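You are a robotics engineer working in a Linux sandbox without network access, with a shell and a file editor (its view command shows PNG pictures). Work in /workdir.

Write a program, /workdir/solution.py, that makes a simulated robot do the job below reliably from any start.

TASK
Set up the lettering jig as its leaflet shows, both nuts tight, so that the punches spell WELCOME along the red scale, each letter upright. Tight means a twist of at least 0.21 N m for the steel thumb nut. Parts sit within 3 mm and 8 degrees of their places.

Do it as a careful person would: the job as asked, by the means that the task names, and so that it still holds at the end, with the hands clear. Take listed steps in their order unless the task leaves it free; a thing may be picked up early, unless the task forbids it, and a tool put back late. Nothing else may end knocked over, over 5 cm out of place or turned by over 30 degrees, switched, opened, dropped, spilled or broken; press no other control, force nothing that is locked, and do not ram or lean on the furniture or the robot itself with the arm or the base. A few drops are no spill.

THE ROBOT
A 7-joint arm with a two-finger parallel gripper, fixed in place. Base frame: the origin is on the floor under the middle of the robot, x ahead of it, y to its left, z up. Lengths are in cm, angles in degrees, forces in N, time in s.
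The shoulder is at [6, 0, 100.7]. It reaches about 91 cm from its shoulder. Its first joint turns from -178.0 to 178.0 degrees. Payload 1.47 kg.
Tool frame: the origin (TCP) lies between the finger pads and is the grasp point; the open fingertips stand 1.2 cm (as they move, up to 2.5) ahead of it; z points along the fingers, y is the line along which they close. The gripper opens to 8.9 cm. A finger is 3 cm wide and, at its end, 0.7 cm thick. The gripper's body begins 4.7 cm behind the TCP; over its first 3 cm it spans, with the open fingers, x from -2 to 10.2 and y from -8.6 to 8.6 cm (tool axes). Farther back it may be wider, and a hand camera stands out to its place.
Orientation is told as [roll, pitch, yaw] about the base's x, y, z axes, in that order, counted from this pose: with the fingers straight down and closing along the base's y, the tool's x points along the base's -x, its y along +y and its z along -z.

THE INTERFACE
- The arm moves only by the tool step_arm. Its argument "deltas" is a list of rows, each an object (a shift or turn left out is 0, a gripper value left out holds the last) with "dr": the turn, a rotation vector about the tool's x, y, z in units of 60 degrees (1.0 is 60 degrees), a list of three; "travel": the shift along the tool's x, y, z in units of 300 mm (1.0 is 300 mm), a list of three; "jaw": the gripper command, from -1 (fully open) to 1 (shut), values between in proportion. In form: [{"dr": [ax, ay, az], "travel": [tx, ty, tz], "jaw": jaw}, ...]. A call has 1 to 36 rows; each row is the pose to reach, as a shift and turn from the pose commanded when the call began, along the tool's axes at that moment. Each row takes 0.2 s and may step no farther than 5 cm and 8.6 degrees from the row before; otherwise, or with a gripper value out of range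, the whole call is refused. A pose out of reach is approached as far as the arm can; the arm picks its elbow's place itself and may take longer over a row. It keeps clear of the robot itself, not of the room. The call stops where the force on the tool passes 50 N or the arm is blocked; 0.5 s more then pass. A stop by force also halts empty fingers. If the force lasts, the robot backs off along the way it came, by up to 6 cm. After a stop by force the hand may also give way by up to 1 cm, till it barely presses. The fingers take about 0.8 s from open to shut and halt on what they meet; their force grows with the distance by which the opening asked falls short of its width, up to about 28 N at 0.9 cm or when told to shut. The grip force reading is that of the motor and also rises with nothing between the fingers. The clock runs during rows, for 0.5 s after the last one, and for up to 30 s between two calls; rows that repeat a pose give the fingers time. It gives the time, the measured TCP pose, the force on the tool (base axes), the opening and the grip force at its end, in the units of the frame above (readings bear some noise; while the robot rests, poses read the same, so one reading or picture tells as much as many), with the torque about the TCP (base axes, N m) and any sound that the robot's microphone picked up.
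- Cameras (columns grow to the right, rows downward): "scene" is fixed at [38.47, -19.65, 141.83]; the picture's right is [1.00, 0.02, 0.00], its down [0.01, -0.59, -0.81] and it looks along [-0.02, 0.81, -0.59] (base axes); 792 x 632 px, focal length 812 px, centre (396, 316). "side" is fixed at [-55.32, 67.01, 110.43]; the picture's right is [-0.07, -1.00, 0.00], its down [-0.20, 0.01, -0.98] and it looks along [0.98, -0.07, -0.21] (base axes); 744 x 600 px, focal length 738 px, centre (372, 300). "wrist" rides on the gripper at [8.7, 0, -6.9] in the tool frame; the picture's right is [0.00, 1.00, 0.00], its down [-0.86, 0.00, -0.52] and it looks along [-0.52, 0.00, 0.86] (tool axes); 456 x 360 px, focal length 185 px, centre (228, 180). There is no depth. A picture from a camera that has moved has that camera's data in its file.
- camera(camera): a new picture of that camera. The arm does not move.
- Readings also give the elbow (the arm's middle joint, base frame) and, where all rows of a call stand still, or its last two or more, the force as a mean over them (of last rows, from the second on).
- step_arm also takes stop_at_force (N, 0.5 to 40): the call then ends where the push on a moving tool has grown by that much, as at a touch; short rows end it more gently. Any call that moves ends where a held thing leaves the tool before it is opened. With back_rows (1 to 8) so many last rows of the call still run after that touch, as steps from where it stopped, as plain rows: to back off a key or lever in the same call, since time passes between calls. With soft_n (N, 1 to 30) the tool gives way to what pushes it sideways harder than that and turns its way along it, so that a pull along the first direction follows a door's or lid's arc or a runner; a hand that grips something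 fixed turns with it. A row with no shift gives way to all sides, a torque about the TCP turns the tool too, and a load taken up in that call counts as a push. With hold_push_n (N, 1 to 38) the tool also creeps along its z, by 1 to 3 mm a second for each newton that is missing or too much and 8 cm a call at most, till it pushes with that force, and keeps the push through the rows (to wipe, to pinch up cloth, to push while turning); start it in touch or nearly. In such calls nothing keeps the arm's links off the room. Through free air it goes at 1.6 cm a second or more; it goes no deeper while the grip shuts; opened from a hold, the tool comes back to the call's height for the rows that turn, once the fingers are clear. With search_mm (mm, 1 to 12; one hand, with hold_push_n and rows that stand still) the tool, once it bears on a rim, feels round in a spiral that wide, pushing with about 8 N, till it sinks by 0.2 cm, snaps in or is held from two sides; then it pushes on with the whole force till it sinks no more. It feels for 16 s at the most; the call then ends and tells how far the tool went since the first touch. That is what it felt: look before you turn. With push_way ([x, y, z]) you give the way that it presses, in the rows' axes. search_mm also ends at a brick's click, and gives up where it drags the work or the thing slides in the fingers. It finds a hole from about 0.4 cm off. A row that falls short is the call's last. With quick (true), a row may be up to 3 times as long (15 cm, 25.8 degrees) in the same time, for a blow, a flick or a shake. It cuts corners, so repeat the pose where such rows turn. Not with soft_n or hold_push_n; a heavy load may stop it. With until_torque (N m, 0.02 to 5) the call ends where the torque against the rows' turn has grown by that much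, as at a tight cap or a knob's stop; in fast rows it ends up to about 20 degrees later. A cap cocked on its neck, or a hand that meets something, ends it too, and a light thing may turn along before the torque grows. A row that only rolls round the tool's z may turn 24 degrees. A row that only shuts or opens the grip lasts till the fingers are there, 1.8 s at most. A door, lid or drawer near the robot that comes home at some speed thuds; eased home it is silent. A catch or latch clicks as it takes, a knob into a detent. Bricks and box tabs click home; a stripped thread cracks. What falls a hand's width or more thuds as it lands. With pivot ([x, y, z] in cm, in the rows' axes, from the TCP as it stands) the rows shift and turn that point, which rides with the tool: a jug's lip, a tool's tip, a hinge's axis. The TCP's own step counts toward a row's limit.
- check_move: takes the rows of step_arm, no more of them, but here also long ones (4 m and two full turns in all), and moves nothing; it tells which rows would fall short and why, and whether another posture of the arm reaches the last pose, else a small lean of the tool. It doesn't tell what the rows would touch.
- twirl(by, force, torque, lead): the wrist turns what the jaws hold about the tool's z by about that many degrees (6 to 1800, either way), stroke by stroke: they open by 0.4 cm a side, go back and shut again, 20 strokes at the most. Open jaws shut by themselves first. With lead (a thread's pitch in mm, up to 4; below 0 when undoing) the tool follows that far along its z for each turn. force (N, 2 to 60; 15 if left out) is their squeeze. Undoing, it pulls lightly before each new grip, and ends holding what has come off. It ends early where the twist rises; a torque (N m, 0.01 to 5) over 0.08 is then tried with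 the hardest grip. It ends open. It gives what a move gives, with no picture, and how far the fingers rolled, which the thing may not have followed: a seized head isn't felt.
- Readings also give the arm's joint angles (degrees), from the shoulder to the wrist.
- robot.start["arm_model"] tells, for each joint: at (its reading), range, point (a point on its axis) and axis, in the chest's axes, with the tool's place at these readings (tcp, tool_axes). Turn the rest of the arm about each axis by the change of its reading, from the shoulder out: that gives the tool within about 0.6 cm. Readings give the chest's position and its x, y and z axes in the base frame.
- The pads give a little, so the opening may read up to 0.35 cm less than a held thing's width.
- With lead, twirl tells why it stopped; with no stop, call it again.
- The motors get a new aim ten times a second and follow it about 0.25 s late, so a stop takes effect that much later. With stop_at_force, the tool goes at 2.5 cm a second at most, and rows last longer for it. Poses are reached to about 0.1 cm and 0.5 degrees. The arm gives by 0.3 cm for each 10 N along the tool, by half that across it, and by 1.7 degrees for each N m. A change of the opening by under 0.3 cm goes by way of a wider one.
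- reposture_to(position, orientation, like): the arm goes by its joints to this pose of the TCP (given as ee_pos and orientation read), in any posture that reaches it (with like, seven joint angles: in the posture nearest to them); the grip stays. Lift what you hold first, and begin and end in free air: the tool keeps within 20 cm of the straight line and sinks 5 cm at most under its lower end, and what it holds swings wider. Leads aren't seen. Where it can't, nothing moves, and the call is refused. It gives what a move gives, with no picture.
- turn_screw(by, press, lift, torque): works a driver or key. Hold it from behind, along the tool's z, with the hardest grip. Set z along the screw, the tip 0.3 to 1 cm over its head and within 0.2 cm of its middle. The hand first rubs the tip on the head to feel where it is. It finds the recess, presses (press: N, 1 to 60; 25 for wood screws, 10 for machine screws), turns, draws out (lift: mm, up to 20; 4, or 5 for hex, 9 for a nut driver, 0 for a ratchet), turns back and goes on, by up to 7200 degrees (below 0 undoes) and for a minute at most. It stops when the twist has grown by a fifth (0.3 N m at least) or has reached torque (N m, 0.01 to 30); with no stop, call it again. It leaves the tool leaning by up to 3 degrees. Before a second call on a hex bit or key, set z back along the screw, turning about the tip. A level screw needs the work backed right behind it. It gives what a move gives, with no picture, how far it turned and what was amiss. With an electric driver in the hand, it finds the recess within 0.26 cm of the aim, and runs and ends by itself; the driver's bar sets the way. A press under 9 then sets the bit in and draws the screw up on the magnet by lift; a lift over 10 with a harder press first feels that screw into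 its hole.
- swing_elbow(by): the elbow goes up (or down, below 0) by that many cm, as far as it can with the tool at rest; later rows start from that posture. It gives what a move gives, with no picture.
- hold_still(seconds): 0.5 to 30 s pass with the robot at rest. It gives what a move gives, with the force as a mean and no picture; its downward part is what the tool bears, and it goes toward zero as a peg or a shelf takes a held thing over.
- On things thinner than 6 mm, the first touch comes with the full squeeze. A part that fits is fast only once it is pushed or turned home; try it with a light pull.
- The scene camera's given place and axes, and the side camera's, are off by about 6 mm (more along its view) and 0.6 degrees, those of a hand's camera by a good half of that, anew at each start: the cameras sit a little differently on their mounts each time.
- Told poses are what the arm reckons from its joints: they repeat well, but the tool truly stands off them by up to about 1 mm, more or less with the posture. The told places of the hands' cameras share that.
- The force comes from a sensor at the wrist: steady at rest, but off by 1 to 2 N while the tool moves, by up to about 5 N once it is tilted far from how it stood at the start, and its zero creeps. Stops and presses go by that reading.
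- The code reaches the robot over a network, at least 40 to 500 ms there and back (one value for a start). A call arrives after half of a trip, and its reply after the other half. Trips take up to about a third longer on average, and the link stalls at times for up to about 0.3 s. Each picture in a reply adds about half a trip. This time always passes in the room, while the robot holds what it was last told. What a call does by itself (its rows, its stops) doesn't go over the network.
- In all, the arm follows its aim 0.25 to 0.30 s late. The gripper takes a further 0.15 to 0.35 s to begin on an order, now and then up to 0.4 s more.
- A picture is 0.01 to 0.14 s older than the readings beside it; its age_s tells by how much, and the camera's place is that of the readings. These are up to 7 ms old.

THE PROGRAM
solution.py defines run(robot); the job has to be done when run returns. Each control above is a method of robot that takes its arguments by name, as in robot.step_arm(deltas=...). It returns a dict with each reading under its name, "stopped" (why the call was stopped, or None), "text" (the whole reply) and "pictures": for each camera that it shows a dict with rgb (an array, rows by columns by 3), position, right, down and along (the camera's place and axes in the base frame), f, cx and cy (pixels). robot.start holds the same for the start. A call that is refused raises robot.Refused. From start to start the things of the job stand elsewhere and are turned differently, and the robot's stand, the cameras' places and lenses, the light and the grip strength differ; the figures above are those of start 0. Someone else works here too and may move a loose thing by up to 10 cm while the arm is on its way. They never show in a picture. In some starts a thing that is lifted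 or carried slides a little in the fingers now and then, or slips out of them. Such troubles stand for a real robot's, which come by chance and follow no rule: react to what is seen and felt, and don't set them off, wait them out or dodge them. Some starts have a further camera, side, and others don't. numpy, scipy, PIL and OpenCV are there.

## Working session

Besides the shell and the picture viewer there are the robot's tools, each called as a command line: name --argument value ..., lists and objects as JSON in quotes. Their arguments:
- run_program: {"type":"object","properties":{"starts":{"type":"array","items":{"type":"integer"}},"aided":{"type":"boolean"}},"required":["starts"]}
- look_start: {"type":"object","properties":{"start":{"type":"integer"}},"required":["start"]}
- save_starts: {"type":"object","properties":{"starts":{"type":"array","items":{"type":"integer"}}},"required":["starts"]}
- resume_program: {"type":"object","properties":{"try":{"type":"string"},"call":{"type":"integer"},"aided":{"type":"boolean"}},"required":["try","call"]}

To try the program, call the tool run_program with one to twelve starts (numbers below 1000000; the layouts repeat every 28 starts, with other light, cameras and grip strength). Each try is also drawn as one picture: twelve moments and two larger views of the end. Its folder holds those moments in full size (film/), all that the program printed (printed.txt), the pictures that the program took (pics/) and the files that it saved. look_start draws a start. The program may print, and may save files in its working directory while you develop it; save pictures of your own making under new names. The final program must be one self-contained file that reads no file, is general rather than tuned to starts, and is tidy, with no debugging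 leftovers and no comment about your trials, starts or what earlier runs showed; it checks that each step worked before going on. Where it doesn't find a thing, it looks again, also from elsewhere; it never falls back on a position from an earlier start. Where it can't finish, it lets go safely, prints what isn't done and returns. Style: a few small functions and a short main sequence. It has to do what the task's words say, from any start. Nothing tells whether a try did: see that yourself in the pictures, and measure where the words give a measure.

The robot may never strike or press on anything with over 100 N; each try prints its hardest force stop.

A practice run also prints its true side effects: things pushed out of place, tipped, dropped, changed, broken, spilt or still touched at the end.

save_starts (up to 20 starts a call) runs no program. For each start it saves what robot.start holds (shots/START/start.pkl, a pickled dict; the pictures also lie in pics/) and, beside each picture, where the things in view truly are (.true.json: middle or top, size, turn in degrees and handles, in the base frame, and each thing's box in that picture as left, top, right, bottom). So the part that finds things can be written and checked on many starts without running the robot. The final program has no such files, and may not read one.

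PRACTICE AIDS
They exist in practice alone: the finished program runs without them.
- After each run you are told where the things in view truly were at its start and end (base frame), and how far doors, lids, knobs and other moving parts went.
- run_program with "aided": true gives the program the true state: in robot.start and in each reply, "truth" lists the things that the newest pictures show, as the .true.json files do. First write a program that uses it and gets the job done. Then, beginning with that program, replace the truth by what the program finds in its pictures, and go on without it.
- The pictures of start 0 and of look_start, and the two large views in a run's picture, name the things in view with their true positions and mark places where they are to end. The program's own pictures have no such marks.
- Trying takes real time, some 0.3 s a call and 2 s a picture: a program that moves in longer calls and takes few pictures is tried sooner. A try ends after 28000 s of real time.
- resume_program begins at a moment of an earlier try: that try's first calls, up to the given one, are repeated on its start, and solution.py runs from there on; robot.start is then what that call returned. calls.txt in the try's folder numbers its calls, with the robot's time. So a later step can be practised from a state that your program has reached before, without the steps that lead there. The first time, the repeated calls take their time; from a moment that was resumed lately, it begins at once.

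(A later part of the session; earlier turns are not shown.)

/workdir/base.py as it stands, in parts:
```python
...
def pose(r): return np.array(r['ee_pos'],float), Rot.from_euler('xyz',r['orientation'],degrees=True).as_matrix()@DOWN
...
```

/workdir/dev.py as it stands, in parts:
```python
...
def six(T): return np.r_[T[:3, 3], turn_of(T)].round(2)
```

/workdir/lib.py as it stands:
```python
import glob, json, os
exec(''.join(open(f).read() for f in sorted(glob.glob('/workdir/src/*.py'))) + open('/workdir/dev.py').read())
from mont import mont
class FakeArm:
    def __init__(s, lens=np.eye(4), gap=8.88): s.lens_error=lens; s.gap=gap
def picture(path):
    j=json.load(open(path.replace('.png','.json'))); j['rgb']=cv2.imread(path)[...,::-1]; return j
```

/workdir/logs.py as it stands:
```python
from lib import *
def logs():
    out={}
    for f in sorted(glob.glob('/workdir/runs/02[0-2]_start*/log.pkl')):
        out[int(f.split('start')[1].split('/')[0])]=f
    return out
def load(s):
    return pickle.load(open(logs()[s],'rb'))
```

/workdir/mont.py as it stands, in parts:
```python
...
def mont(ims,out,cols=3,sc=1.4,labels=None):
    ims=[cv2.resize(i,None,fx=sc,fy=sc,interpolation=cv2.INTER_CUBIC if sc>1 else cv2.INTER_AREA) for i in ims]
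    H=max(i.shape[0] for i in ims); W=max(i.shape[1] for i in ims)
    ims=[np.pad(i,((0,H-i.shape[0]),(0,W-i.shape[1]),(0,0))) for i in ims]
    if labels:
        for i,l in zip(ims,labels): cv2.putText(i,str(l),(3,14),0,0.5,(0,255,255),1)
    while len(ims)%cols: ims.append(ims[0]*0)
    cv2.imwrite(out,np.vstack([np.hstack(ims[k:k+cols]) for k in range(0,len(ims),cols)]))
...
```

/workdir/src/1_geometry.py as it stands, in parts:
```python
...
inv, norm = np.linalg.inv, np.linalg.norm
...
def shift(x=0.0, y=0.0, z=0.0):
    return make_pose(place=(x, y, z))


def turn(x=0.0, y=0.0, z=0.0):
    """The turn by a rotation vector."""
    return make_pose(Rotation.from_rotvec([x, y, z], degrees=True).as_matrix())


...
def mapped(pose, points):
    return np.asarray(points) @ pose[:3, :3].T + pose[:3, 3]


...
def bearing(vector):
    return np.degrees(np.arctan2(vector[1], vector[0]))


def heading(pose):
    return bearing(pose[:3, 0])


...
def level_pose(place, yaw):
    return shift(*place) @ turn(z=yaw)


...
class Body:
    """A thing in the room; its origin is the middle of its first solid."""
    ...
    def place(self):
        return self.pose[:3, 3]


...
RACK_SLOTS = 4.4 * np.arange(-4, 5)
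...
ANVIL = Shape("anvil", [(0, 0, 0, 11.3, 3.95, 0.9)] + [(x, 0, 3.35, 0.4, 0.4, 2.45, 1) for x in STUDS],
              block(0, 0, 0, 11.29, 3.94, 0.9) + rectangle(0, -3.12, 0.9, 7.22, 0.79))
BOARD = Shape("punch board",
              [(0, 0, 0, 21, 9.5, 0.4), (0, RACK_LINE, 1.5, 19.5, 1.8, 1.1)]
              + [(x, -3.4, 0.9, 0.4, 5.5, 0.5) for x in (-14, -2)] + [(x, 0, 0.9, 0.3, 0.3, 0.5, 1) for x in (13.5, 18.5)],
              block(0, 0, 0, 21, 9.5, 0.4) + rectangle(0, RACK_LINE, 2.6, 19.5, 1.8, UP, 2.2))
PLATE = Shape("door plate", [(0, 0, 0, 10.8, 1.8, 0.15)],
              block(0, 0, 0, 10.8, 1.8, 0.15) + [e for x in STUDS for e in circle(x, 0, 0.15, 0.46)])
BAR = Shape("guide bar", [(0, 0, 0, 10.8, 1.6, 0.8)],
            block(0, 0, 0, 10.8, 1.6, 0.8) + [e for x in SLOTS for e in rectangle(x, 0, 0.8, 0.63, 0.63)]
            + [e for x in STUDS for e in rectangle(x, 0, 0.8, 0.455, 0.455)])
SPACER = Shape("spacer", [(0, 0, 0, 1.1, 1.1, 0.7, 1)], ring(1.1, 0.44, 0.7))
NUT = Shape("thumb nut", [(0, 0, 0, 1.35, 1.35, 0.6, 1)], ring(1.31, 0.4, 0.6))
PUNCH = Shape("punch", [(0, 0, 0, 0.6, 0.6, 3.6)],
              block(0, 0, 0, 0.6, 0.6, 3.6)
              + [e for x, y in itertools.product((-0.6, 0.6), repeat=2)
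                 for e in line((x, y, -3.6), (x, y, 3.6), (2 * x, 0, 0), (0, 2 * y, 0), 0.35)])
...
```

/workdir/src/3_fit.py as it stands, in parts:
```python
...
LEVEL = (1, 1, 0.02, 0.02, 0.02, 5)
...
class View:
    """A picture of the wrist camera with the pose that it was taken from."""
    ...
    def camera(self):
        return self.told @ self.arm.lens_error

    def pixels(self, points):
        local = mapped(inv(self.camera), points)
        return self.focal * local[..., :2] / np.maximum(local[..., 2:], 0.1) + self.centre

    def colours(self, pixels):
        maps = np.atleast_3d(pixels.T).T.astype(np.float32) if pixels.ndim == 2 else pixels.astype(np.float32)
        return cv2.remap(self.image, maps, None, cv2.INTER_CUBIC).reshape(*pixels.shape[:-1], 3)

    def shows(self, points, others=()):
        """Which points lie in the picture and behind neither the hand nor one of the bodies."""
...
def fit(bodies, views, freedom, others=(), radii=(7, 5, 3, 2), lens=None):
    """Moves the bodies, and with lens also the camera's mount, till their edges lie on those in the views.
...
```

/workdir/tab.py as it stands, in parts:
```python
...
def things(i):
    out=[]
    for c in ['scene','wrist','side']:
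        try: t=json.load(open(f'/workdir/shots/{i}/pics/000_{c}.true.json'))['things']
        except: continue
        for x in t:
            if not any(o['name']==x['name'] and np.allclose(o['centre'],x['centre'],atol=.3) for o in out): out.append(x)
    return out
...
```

View /workdir/pics/v.png

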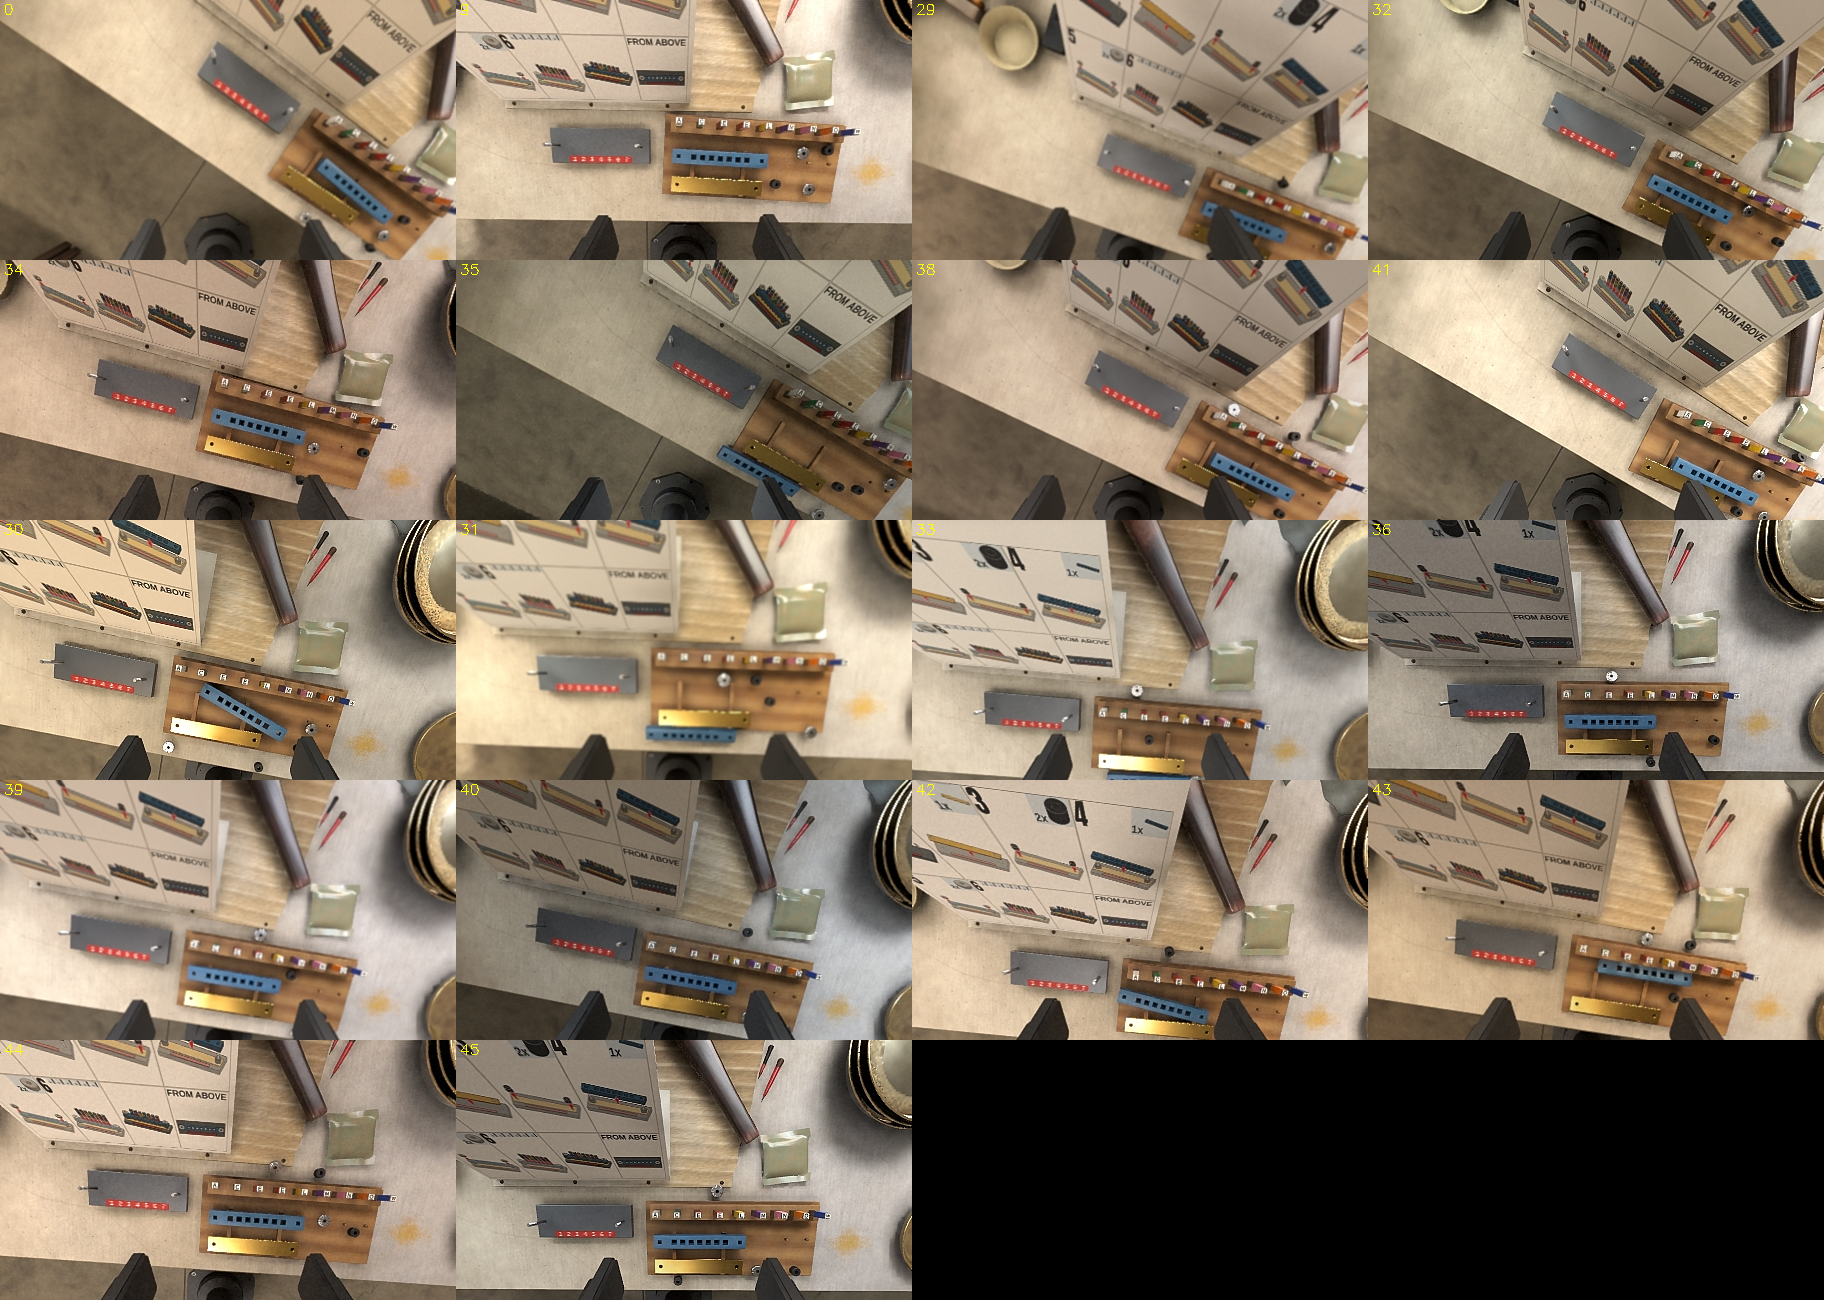

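```bash
cd /workdir; cat > truth.py <<'EOF'
from logs import *
from tab import things
SH={'plate':PLATE,'bar':BAR,'spacer':SPACER,'nut':NUT}
def truth(s,T=()):
    L=s%28; out=list(T)+things(L)+(things(L+28) if L+28<40 else [])
    R=[]
    for x in out:
        if not any(o['name']==x['name'] and np.allclose(o['centre'],x['centre'],atol=.6) for o in R): R.append(x)
    return R
def pick(R,key): return [x for x in R if key in x['name'] and not(key=='punch' and 'board' in x['name'])]
EOF
cat > t1.py <<'EOF'
from truth import *
D={}
for s in logs():
    log,T=load(s); R=truth(s,T); arm=FakeArm(); V=[View(p,arm) for t,p,g in log]
    pl=pick(R,'plate')[0]; B=Body(BOARD,level_pose((*pl['centre'][:2],74.4),pl['yaw'])@shift(8,6.6,0))
    an=pick(R,'anvil')
    A=Body(ANVIL,level_pose((*an[0]['centre'][:2],74.9),an[0]['yaw']) if an else B.pose@shift(-35.5,4.5,.5))
    P=Body(PLATE,level_pose(pl['centre'],pl['yaw']))
    t0=time.time()
    fit([A,B],V,LEVEL,radii=(12,9,7))
    r=fit([A,B,P],V,(1,1,1,.02,.02,5),[A,B,P],(7,5,3,2,2),lens=(.4,.4,.6,.5,.5,.5))
    print(s,bool(an),r,six(arm.lens_error),A.place,B.place,P.place,'%.1fs'%(time.time()-t0))
    D[s]=(arm.lens_error,A.pose,B.pose,P.pose)
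pickle.dump(D,open('ref.pkl','wb'))
print([x for x in R if 'nut' in x['name']][0], {x['name'] for x in R})
EOF
python3 t1.py
```

```text
0 True [0.8  0.74 0.75] [-0.25 -0.4  -0.51 -0.16 -0.14  0.02] [24.85 75.04 74.85] [47.62 47.22 74.38] [37.28 48.11 76.12] 0.3s
9 True [0.88 0.83 0.86] [-0.15  0.03 -0.43  0.25  0.19  0.43] [70.6  20.55 75.  ] [ 67.77 -14.89  74.46] [61.52 -6.56 76.06] 0.3s
29 True [0.73 0.78 0.73] [-0.21  0.42 -0.53  0.13  0.42  0.38] [31.8  53.61 74.73] [53.52 25.79 74.25] [43.21 26.9  76.02] 0.3s
32 True [0.87 0.85 0.89] [-0.16  0.1  -0.57  0.24  0.29 -0.46] [28.29 64.46 74.9 ] [50.26 36.15 74.37] [39.88 37.15 75.98] 0.3s
34 True [0.86 0.79 0.88] [-0.09 -0.01 -0.12 -0.15  0.15  0.02] [24.8  67.84 74.95] [48.1  42.26 74.45] [37.72 43.22 76.04] 0.3s
35 True [0.84 0.74 0.87] [ 0.15 -0.08  0.2  -0.05 -0.07 -0.04] [31.88 67.8  74.93] [53.96 40.12 74.39] [43.62 41.13 76.04] 0.3s
38 True [0.85 0.83 0.83] [ 0.12  0.04 -0.14  0.29  0.59 -0.48] [28.21 64.5  75.04] [50.18 36.19 74.48] [39.83 37.22 76.18] 0.3s
41 True [0.84 0.89 0.79] [-0.37 -0.11  0.54 -0.01  0.04  0.01] [24.69 67.84 75.  ] [47.53 39.86 74.51] [37.12 39.68 76.09] 0.3s
30 True [0.83 0.89 0.88] [ 0.46 -0.01  0.1  -0.14 -0.07 -0.26] [17.72 67.94 74.98] [41.19 40.75 74.46] [30.8  41.71 76.06] 0.3s
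31 True [0.8  0.73 0.74] [-0.22  0.13  0.59 -0.22 -0.15  0.11] [31.79 60.95 74.97] [54.9  34.08 74.47] [44.44 35.   76.03] 0.3s
33 True [0.79 0.83 0.87] [ 0.09 -0.07 -0.94 -0.13  0.44  0.05] [21.25 57.25 74.94] [43.2  28.96 74.43] [32.86 29.95 76.11] 0.3s
36 True [0.84 0.88 0.86] [ 0.18  0.09 -0.94  0.33 -0.05  0.21] [28.29 57.2  74.94] [50.24 28.9  74.43] [39.87 29.91 76.01] 0.3s
39 True [0.79 0.81 0.79] [ 0.2  -0.3  -0.1  -0.24  0.15  0.05] [21.1  64.44 74.91] [43.08 36.13 74.42] [32.72 37.16 76.1 ] 0.3s
40 True [0.81 0.86 0.83] [ 0.4   0.32 -0.54  0.3   0.05  0.23] [21.24 64.4  74.98] [41.77 36.56 74.49] [31.4  37.33 76.12] 0.3s
42 True [0.82 0.86 0.88] [-0.1  -0.    0.54 -0.09  0.09  0.02] [24.78 53.69 74.99] [46.76 25.38 74.47] [36.38 26.38 76.05] 0.3s
43 True [0.82 0.87 0.82] [-0.02  0.18  0.85  0.5   0.26 -0.14] [24.73 60.75 74.95] [46.68 32.44 74.46] [36.29 33.41 76.02] 0.3s
44 True [0.86 0.88 0.89] [-0.02  0.25  0.22  0.07  0.19 -0.12] [31.88 60.84 75.07] [53.8  32.5  74.53] [43.43 33.5  76.11] 0.3s
45 True [0.9  0.89 0.84] [-0.35 -0.22 -0.61 -0.03 -0.26  0.11] [28.18 57.25 74.92] [50.13 28.98 74.42] [39.76 29.97 76.01] 0.3s
{'name': 'steel thumb nut', 'centre': [55.8, 40.2, 74.7], 'size': [2.9, 2.9, 1.3], 'yaw': -173.0, 'tilt': 6, 'foot_top_z': [73.9, 75.6]} {'yellow letter punch', 'white letter punch', 'green letter punch', 'punch board', 'pink letter punch', 'purple letter punch', 'bag of polishing chalk', 'blank door plate', 'black spacer', 'red letter punch', 'blue guide bar', 'steel thumb nut', 'jig anvil', 'jig leaflet', 'orange letter punch', 'blue letter punch'}
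```

```bash
cd /workdir; cat > t2.py <<'EOF'
from truth import *
D=pickle.load(open('ref.pkl','rb'))
def samp(V,pose,pts,others=()):
    out=[]
    for v in V:
        P=mapped(pose,pts); ok=v.shows(P,others)
        if ok.sum()>len(P)*.5: out.append(np.median(v.colours(v.pixels(P[ok])),0))
    return np.array(out)
def lc(c): 
    l=np.log(c+1); return np.stack([l[...,0]-l[...,1],l[...,1]-l[...,2],c.mean(-1)/100],-1)
g=lambda xs,ys,z: np.array([(x,y,z) for x in xs for y in ys],float)
for s in logs():
    log,T=load(s); R=truth(s,T); L,A,B,P=D[s]; arm=FakeArm(L); V=[View(p,arm) for t,p,g_ in log]
    fin=np.array([np.median(np.r_[v.image[260:290,95:125].reshape(-1,3),v.image[260:290,335:365].reshape(-1,3)],0) for v in V])
    b=pick(R,'bar')[0]; G=level_pose(b['centre'],b['yaw'])
    rows={'fin':fin,'anv':samp(V,A,g(range(-7,8),(0,1,2),.9)),'red':samp(V,A,g(np.arange(-7,7,.5),(-3.6,-2.6),.9)),'wood':samp(V,B,g(range(1,20),(-8,-4,2),.4)),
      'plate':samp(V,P,g(range(-8,9),(-1,0,1),.15)),'bar':samp(V,G,g(range(-8,9),(-1.1,1.1),.8)),'bench':samp(V,A,g(range(-8,9),(-6,-8),-.9))}
    w=np.median(lc(fin),0); w[2]=0
    print(s,'fin',np.median(lc(fin),0),' '.join('%s %s'%(k,np.median(lc(c),0)-w) for k,c in rows.items() if k!='fin'))
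    if s in (31,35,29): print('    plate',(lc(rows['plate'])-w).round(2).tolist())
EOF
python3 t2.py
```

```text
0 fin [0.04 0.05 1.37] anv [-0.02 -0.03  1.67] red [0.41 0.02 1.73] wood [0.12 0.18 1.66] plate [0.1  0.36 1.8 ] bar [-0.2  -0.14  1.75] bench [0.02 0.05 2.16]
9 fin [0.05 0.05 1.14] anv [-0.04 -0.03  1.65] red [0.42 0.01 1.61] wood [0.1  0.17 1.77] plate [0.09 0.34 1.61] bar [-0.21 -0.14  1.78] bench [0.01 0.04 2.11]
29 fin [0.05 0.06 0.94] anv [-0.04 -0.05  1.61] red [ 0.3  -0.01  1.69] wood [0.11 0.16 1.62] plate [0.08 0.33 1.65] bar [-0.21 -0.16  1.59] bench [0.01 0.03 2.03]
    plate [[0.07999999821186066, 0.3199999928474426, 1.7899999618530273], [0.10999999940395355, 0.38999998569488525, 1.1799999475479126], [0.10000000149011612, 0.3499999940395355, 1.4600000381469727], [0.07999999821186066, 0.3199999928474426, 1.8799999952316284], [0.07999999821186066, 0.30000001192092896, 1.8200000524520874], [0.09000000357627869, 0.33000001311302185, 1.5199999809265137]]
32 fin [0.03 0.05 1.08] anv [-0.04 -0.04  1.55] red [0.36 0.01 1.6 ] wood [0.11 0.18 1.59] plate [0.08 0.32 2.04] bar [-0.2  -0.15  1.56] bench [0.01 0.04 2.04]
34 fin [0.07 0.05 1.05] anv [-0.03 -0.04  1.51] red [0.41 0.03 1.53] wood [0.1  0.19 1.64] plate [0.1  0.35 1.65] bar [-0.21 -0.14  1.65] bench [0.01 0.04 2.01]
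35 fin [0.   0.02 0.9 ] anv [-0.01 -0.02  1.39] red [0.44 0.05 1.4 ] wood [0.14 0.2  1.45] plate [0.12 0.4  1.27] bar [-0.17 -0.12  1.39] bench [0.04 0.07 1.87]
    plate [[0.10999999940395355, 0.3700000047683716, 1.8600000143051147], [0.11999999731779099, 0.4099999964237213, 1.2200000286102295], [0.12999999523162842, 0.4099999964237213, 1.149999976158142], [0.10999999940395355, 0.4099999964237213, 1.2100000381469727], [0.07000000029802322, 0.3100000023841858, 2.0899999141693115], [0.11999999731779099, 0.38999998569488525, 1.3300000429153442]]
38 fin [0.06 0.05 1.18] anv [-0.04 -0.04  1.54] red [0.38 0.01 1.62] wood [0.09 0.17 1.63] plate [0.07 0.31 1.74] bar [-0.22 -0.15  1.69] bench [0.01 0.03 2.08]
41 fin [0.03 0.05 1.32] anv [-0.02 -0.04  1.58] red [0.49 0.02 1.58] wood [0.08 0.14 1.69] plate [0.09 0.31 1.79] bar [-0.21 -0.15  1.76] bench [0.02 0.03 2.18]
30 fin [0.02 0.05 1.07] anv [-0.   -0.01  1.61] red [0.46 0.06 1.6 ] wood [0.13 0.18 1.65] plate [0.12 0.36 1.78] bar [-0.16 -0.13  1.72] bench [0.04 0.06 2.11]
31 fin [0.04 0.08 1.03] anv [-0.04 -0.05  1.67] red [ 0.3  -0.    1.69] wood [0.11 0.17 1.76] plate [0.08 0.32 1.84] bar [-0.18 -0.15  1.59] bench [0.01 0.03 2.05]
    plate [[0.07000000029802322, 0.3100000023841858, 1.9299999475479126], [0.07999999821186066, 0.3199999928474426, 1.840000033378601], [0.11999999731779099, 0.3799999952316284, 1.2300000190734863], [0.10000000149011612, 0.3499999940395355, 1.5399999618530273], [0.07000000029802322, 0.30000001192092896, 2.0], [0.019999999552965164, 0.23999999463558197, 2.2300000190734863], [0.09000000357627869, 0.33000001311302185, 1.5800000429153442]]
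33 fin [0.01 0.03 1.2 ] anv [-0.01 -0.02  1.54] red [0.41 0.03 1.65] wood [0.13 0.18 1.7 ] plate [0.07 0.33 2.18] bar [-0.18 -0.14  1.72] bench [0.03 0.05 2.1 ]
36 fin [0.02 0.03 1.1 ] anv [-0.04 -0.06  1.46] red [0.44 0.   1.48] wood [0.12 0.17 1.64] plate [0.1  0.33 1.53] bar [-0.22 -0.16  1.61] bench [0.01 0.03 1.94]
39 fin [0.02 0.01 1.35] anv [-0.02 -0.03  1.64] red [0.4  0.03 1.78] wood [0.13 0.18 1.76] plate [0.12 0.36 1.94] bar [-0.19 -0.13  1.81] bench [0.03 0.05 2.23]
40 fin [-0. -0.  1.] anv [-0.01 -0.02  1.29] red [0.46 0.04 1.39] wood [0.13 0.2  1.55] plate [0.13 0.39 1.61] bar [-0.19 -0.13  1.53] bench [0.03 0.06 1.82]
42 fin [0.05 0.06 1.06] anv [-0.04 -0.05  1.61] red [0.37 0.   1.65] wood [0.11 0.17 1.65] plate [0.07 0.32 1.89] bar [-0.19 -0.15  1.66] bench [0.01 0.03 2.02]
43 fin [0.07 0.09 1.11] anv [-0.04 -0.05  1.49] red [0.39 0.02 1.56] wood [0.1  0.16 1.72] plate [0.09 0.34 1.65] bar [-0.19 -0.14  1.56] bench [0.01 0.03 2.01]
44 fin [0.07 0.06 0.92] anv [-0.04 -0.05  1.59] red [0.39 0.   1.54] wood [0.11 0.16 1.6 ] plate [0.07 0.33 1.88] bar [-0.21 -0.15  1.53] bench [0.   0.03 2.04]
45 fin [0.02 0.03 1.23] anv [-0.04 -0.05  1.52] red [0.47 0.02 1.48] wood [0.11 0.18 1.66] plate [0.1  0.34 1.68] bar [-0.22 -0.15  1.66] bench [0.01 0.03 2.  ]
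```

```bash
cd /workdir; cat > t3.py <<'EOF'
from truth import *
D=pickle.load(open('ref.pkl','rb'))
def plan(v,frame,half,step):
    xs,ys=[np.arange(-h,h+1e-6,step) for h in half]
    P=np.stack([*np.meshgrid(xs,ys[::-1]),np.zeros((len(ys),len(xs)))],-1)
    W=mapped(frame,P); px=v.pixels(W).astype(np.float32)
    return cv2.remap(v.image,px,None,cv2.INTER_LINEAR), v.shows(W.reshape(-1,3)).reshape(W.shape[:2])
ims=[];lab=[]
for s in [0,29,32,33,35,36,38,39,40,44,45]:
    log,T=load(s); R=truth(s,T); L,A,B,P=D[s]; arm=FakeArm(L); V=[View(p,arm) for t,p,g_ in log]
    for x in pick(R,'nut')[:2]+pick(R,'spacer')[:2]:
        F=level_pose(np.array(x['centre'])+(0,0,.6),heading(B))
        M=[plan(v,F,(2.5,2.5),.08) for v in V[2:]]
        w=np.array([m[1] for m in M])[...,None]*1.; I=np.array([m[0] for m in M])
        best=np.argsort([-m[1].mean()/norm(v.camera[:3,3]-F[:3,3]) for m,v in zip(M,V[2:])])
        for im in ((I*w).sum(0)/(w.sum(0)+1e-6),I[best[0]]):
            ims.append((im**2/255).clip(0,255).astype(np.uint8)[...,::-1].copy()); lab.append('%d t%d n%d'%(s,x['tilt'],w.sum(0).mean()))
mont(ims,'pics/v.png',16,1.8,lab)
EOF
python3 t3.py
```

```text
(no output)
```

View /workdir/pics/v.png

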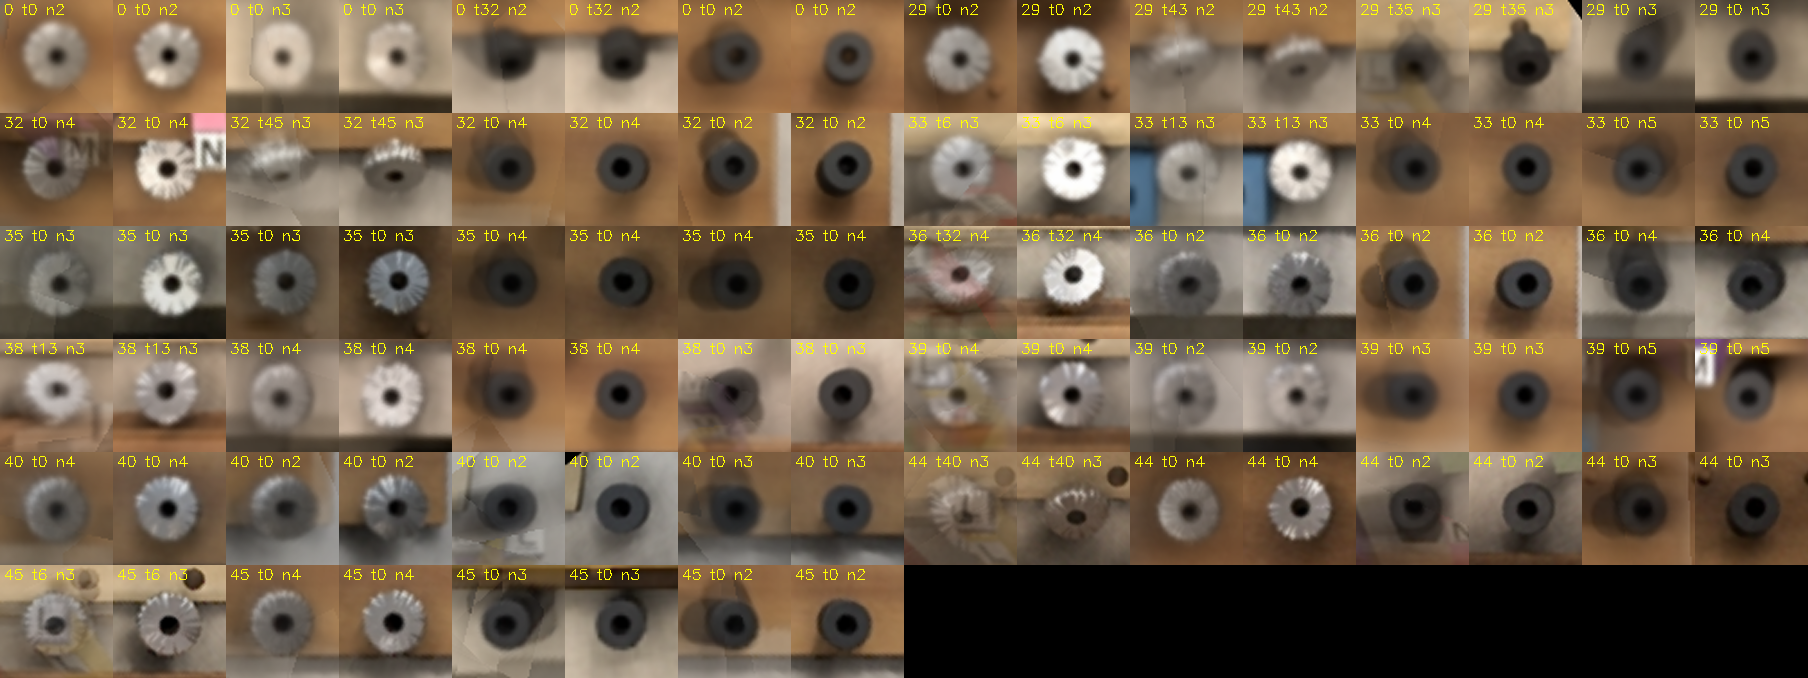

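```bash
cd /workdir; cat > t4.py <<'EOF'
from truth import *
D=pickle.load(open('ref.pkl','rb'))
def lc(c): 
    l=np.log(c+1); return np.stack([l[...,0]-l[...,1],l[...,1]-l[...,2]],-1)
ims=[];lab=[]
for s in logs():
    log,T=load(s); R=truth(s,T); L,A,B,P=D[s]; arm=FakeArm(L); V=[View(p,arm) for t,p,g_ in log]
    fin=np.median([np.median(lc(np.r_[v.image[260:290,95:125].reshape(-1,3),v.image[260:290,335:365].reshape(-1,3)]),0) for v in V],0)
    med=np.array([np.median(lc(v.image).reshape(-1,2),0) for v in V])
    bot=np.array([np.median(lc(v.image[-8:]).reshape(-1,2),0) for v in V])
    PU=[Body(PUNCH,B@shift(u,7,4)) for u in RACK_SLOTS]; r=fit(PU,V[5:],(.1,.1,.05,1,1,1),PU+[Body(BOARD,B)],(3,2))
    out=[]
    for p in PU:
        cs=[]
        for v in V[5:]:
            pts=mapped(p.pose,[(x,y,z) for z in (1.2,1.8,2.4) for x,y in ((.6,0),(-.6,0),(0,.6))]); n=mapped(p.pose,[(x,y,z) for z in (1.2,1.8,2.4) for x,y in ((1.6,0),(-1.6,0),(0,1.6))])-pts
            ray=v.camera[:3,3]-pts; ok=((n*ray).sum(1)/norm(ray,axis=1)>.25)&v.shows(pts)
            if ok.any(): cs+=list(lc(v.colours(v.pixels(pts[ok])))-fin)
        c=np.median(cs,0); out.append('%4d/%.2f'%(bearing(c),norm(c)))
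    print(s,(np.median(med,0)-fin),np.ptp(med,axis=0),np.median(bot,0)-fin,' '.join(out))
    if s in(29,31,33,35,40,0):
      for p in PU:
        v=min(V[5:],key=lambda v:norm(v.camera[:3,3]-p.place)+100*(1-v.shows(p.place[None]+(0,0,3.6))[0]))
        xs=np.linspace(-.9,.9,60); G=np.stack([*np.meshgrid(xs,xs[::-1]),np.full((60,60),3.6)],-1)
        ims.append((v.colours(v.pixels(mapped(p.pose,G)))**2/255).clip(0,255).astype(np.uint8)[...,::-1].copy()); lab.append('%d'%norm(v.camera[:3,3]-p.place-(0,0,3.6)))
mont(ims,'pics/v.png',18,1.6,lab)
EOF
python3 t4.py
```

```text
0 [0.01 0.03] [0.02 0.05] [-0.05 -0.06]  112/0.01  141/0.38   10/0.52   11/0.51   81/0.67  -58/0.38  -26/0.22   58/0.55 -111/0.41
numpy/_core/fromnumeric.py:3860: RuntimeWarning: Mean of empty slice.
  return _methods._mean(a, axis=axis, dtype=dtype,
numpy/_core/_methods.py:144: RuntimeWarning: invalid value encountered in scalar divide
  ret = ret.dtype.type(ret / rcount)
Traceback (most recent call last):
  File "/workdir/t4.py", line 19, in <module>
    c=np.median(cs,0); out.append('%4d/%.2f'%(bearing(c),norm(c)))
                                              ~~~~~~~^^^
  File "<string>", line 51, in bearing
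IndexError: invalid index to scalar variable.
```

View /workdir/pics/v.png

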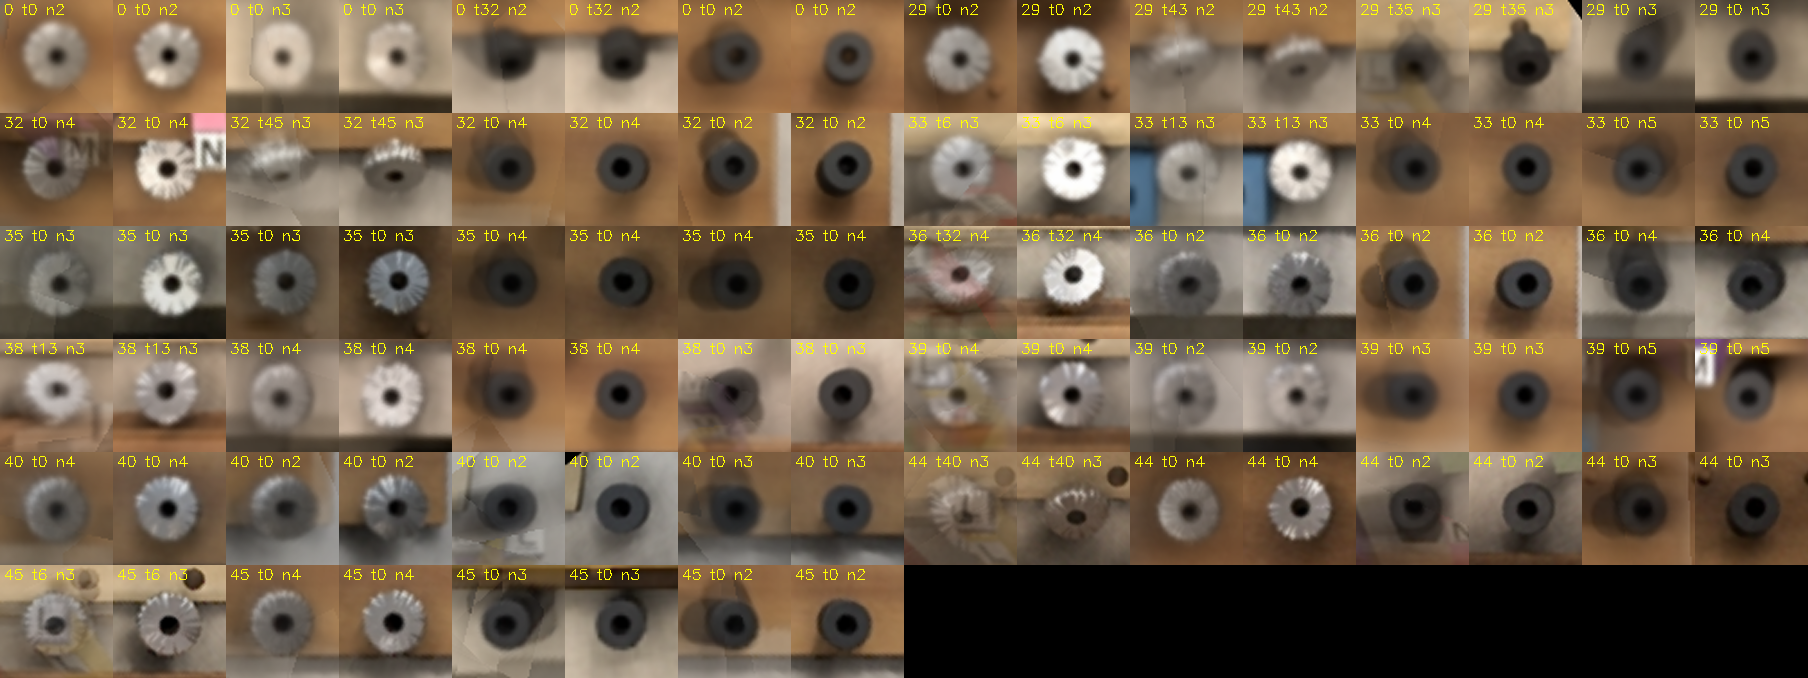

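```bash
cd /workdir; sed -i 's/c=np.median(cs,0); out/c=np.median(cs or [(0,0)],0); out/' t4.py; python3 t4.py
```

```text
0 [0.01 0.03] [0.02 0.05] [-0.05 -0.06]  112/0.01  141/0.38   10/0.52   11/0.51   81/0.67  -58/0.38  -26/0.22   58/0.55 -111/0.41
9 [0.   0.02] [0.02 0.04] [-0.04 -0.04]   93/0.02  135/0.38    0/0.00   11/0.50   81/0.71  -53/0.29  -35/0.17   57/0.57 -102/0.34
29 [0.   0.03] [0.02 0.05] [-0.03 -0.02]   80/0.04  136/0.35   13/0.51   11/0.52   83/0.75  -58/0.41  -24/0.23   61/0.57 -111/0.37
32 [0.01 0.03] [0.02 0.06] [-0.03 -0.03]  151/0.01  141/0.39   10/0.55   10/0.53   83/0.66  -59/0.41  -27/0.21   59/0.41 -114/0.39
34 [0.   0.03] [0.02 0.04] [-0.03 -0.03]  125/0.02  143/0.42   15/0.57   13/0.54   82/0.72  -58/0.40  -25/0.23   63/0.60 -110/0.35
35 [0.04 0.07] [0.02 0.06] [-0.01 -0.02]   60/0.06  120/0.31   16/0.51   15/0.56   78/0.71  -48/0.33  -19/0.27   53/0.57 -108/0.34
38 [-0.    0.03] [0.02 0.05] [-0.06 -0.04]  140/0.02  143/0.40   12/0.54   11/0.54   81/0.60  -57/0.39  -36/0.15   58/0.33 -111/0.35
41 [0.02 0.05] [0.02 0.05] [-0.  0.]   79/0.03  142/0.44   11/0.57   11/0.56   81/0.69  -55/0.39  -21/0.22   62/0.56 -113/0.35
30 [0.02 0.03] [0.03 0.05] [-0.03 -0.05]   85/0.01  140/0.35   13/0.56   12/0.53   81/0.71  -59/0.40  -28/0.25   59/0.56 -110/0.38
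31 [0.01 0.03] [0.03 0.05] [-0.01 -0.02]   69/0.03  138/0.39   12/0.54   13/0.54   81/0.71  -56/0.35  -29/0.19   58/0.38 -110/0.35
33 [0.02 0.04] [0.02 0.06] [-0.01 -0.01]   72/0.03  137/0.35   10/0.55   11/0.52   80/0.68  -55/0.37  -21/0.25   57/0.57 -110/0.35
36 [0.01 0.02] [0.02 0.05] [-0.02 -0.02]   92/0.03  145/0.42   10/0.52   10/0.55   81/0.64  -56/0.40  -23/0.24   61/0.56 -114/0.39
39 [0.02 0.04] [0.02 0.06] [-0.03 -0.01]   92/0.02  141/0.40   10/0.56   10/0.55   82/0.71  -57/0.39  -23/0.22   60/0.51 -112/0.37
40 [0.03 0.05] [0.03 0.06] [-0.02 -0.01]   80/0.03  142/0.39    8/0.53    9/0.56   82/0.73  -58/0.42  -22/0.25   58/0.56 -115/0.39
42 [0.01 0.03] [0.02 0.05] [-0.01 -0.01]   71/0.03  135/0.36   12/0.56   11/0.53   81/0.73  -58/0.39  -24/0.25   59/0.57 -113/0.38
43 [0.   0.03] [0.02 0.05] [-0. -0.]  166/0.02  143/0.40   11/0.52   11/0.56   81/0.55  -57/0.40  -35/0.17   57/0.33 -111/0.35
44 [0.   0.02] [0.02 0.05] [-0.03 -0.03]   79/0.03  139/0.36   14/0.53   12/0.53   81/0.70  -60/0.38  -25/0.26   58/0.59 -112/0.39
45 [0.01 0.03] [0.02 0.05] [-0.03 -0.03]  142/0.02  145/0.45   11/0.57   11/0.55   80/0.58  -58/0.42  -29/0.20   58/0.40 -114/0.38
```

View /workdir/pics/v.png

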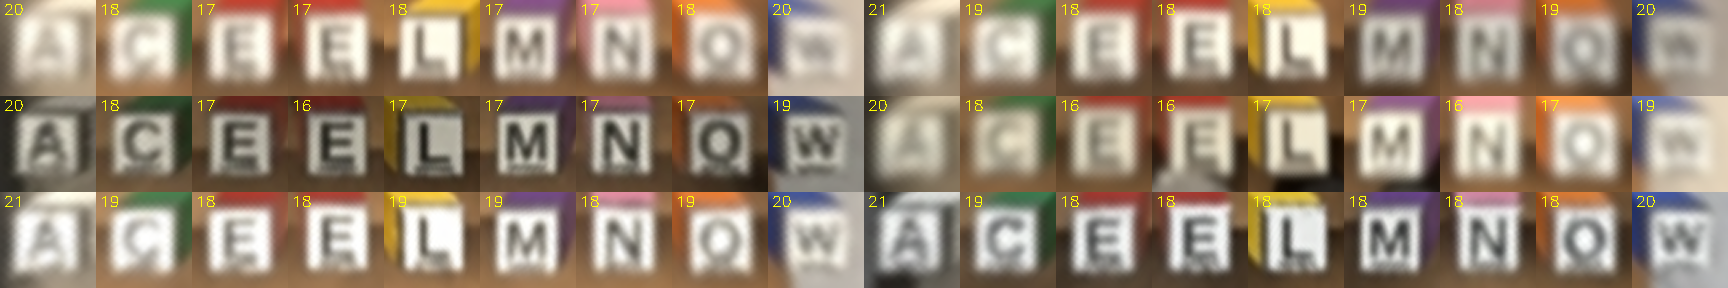

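```bash
cd /workdir; cat > t5.py <<'EOF'
from truth import *
D=pickle.load(open('ref.pkl','rb'))
ims=[];lab=[]
for s in (33,35,40,0):
    log,T=load(s); L,A,B,P=D[s]; arm=FakeArm(L); V=[View(p,arm) for t,p,g_ in log]
    PU=[Body(PUNCH,B@shift(u,7,4)) for u in RACK_SLOTS]; r=fit(PU,V[5:],(.1,.1,.05,1,1,1),PU+[Body(BOARD,B)],(3,2))
    print(np.array([(inv(B)@p.pose)[2,3] for p in PU]),r)
    for p in [PU[k] for k in (1,2,4,5,7)]:
      for face in (0,1):
        F=p.pose@turn(z=90*face)
        c=[]
        for sg in ((1,) if face==0 else (1,-1)):
          G=F@turn(z=90-90*sg)
          for v in V:
            ray=v.camera[:3,3]-p.place; c.append((-(ray@G[:3,1])/norm(ray)**2*v.shows(mapped(G,[(0,0,3.6),(0,0,0)])).all(),G,v))
        _,G,v=max(c,key=lambda x:x[0])
        xs=np.linspace(-.9,.9,36); zs=np.linspace(4,-2,120); X,Z=np.meshgrid(xs,zs); Gd=np.stack([X,0*X-.6,Z],-1)
        im=(v.colours(v.pixels(mapped(G,Gd)))**2/255).clip(0,255).astype(np.uint8)[...,::-1].copy()
        im[::20,:4]=(0,255,0); ims.append(im)
mont(ims,'pics/v.png',20,2.4)
EOF
python3 t5.py
```

```text
[4.01 4.01 4.   4.01 4.01 4.01 4.01 4.01 4.  ] [0.91 0.96 0.95 0.88 0.85 0.85 0.9  0.92 0.96]
[4.01 4.   4.   4.01 3.98 3.98 4.   4.   4.  ] [0.9  0.95 0.92 0.89 0.89 0.9  0.83 0.87 0.95]
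[4.01 4.01 4.   4.02 4.03 4.05 4.   4.01 4.  ] [0.93 0.96 0.8  0.84 0.9  0.85 0.95 0.93 0.96]
[4.01 4.   4.   4.   4.01 4.02 4.   4.   4.  ] [0.88 0.91 0.88 0.79 0.82 0.77 0.83 0.92 0.93]
```

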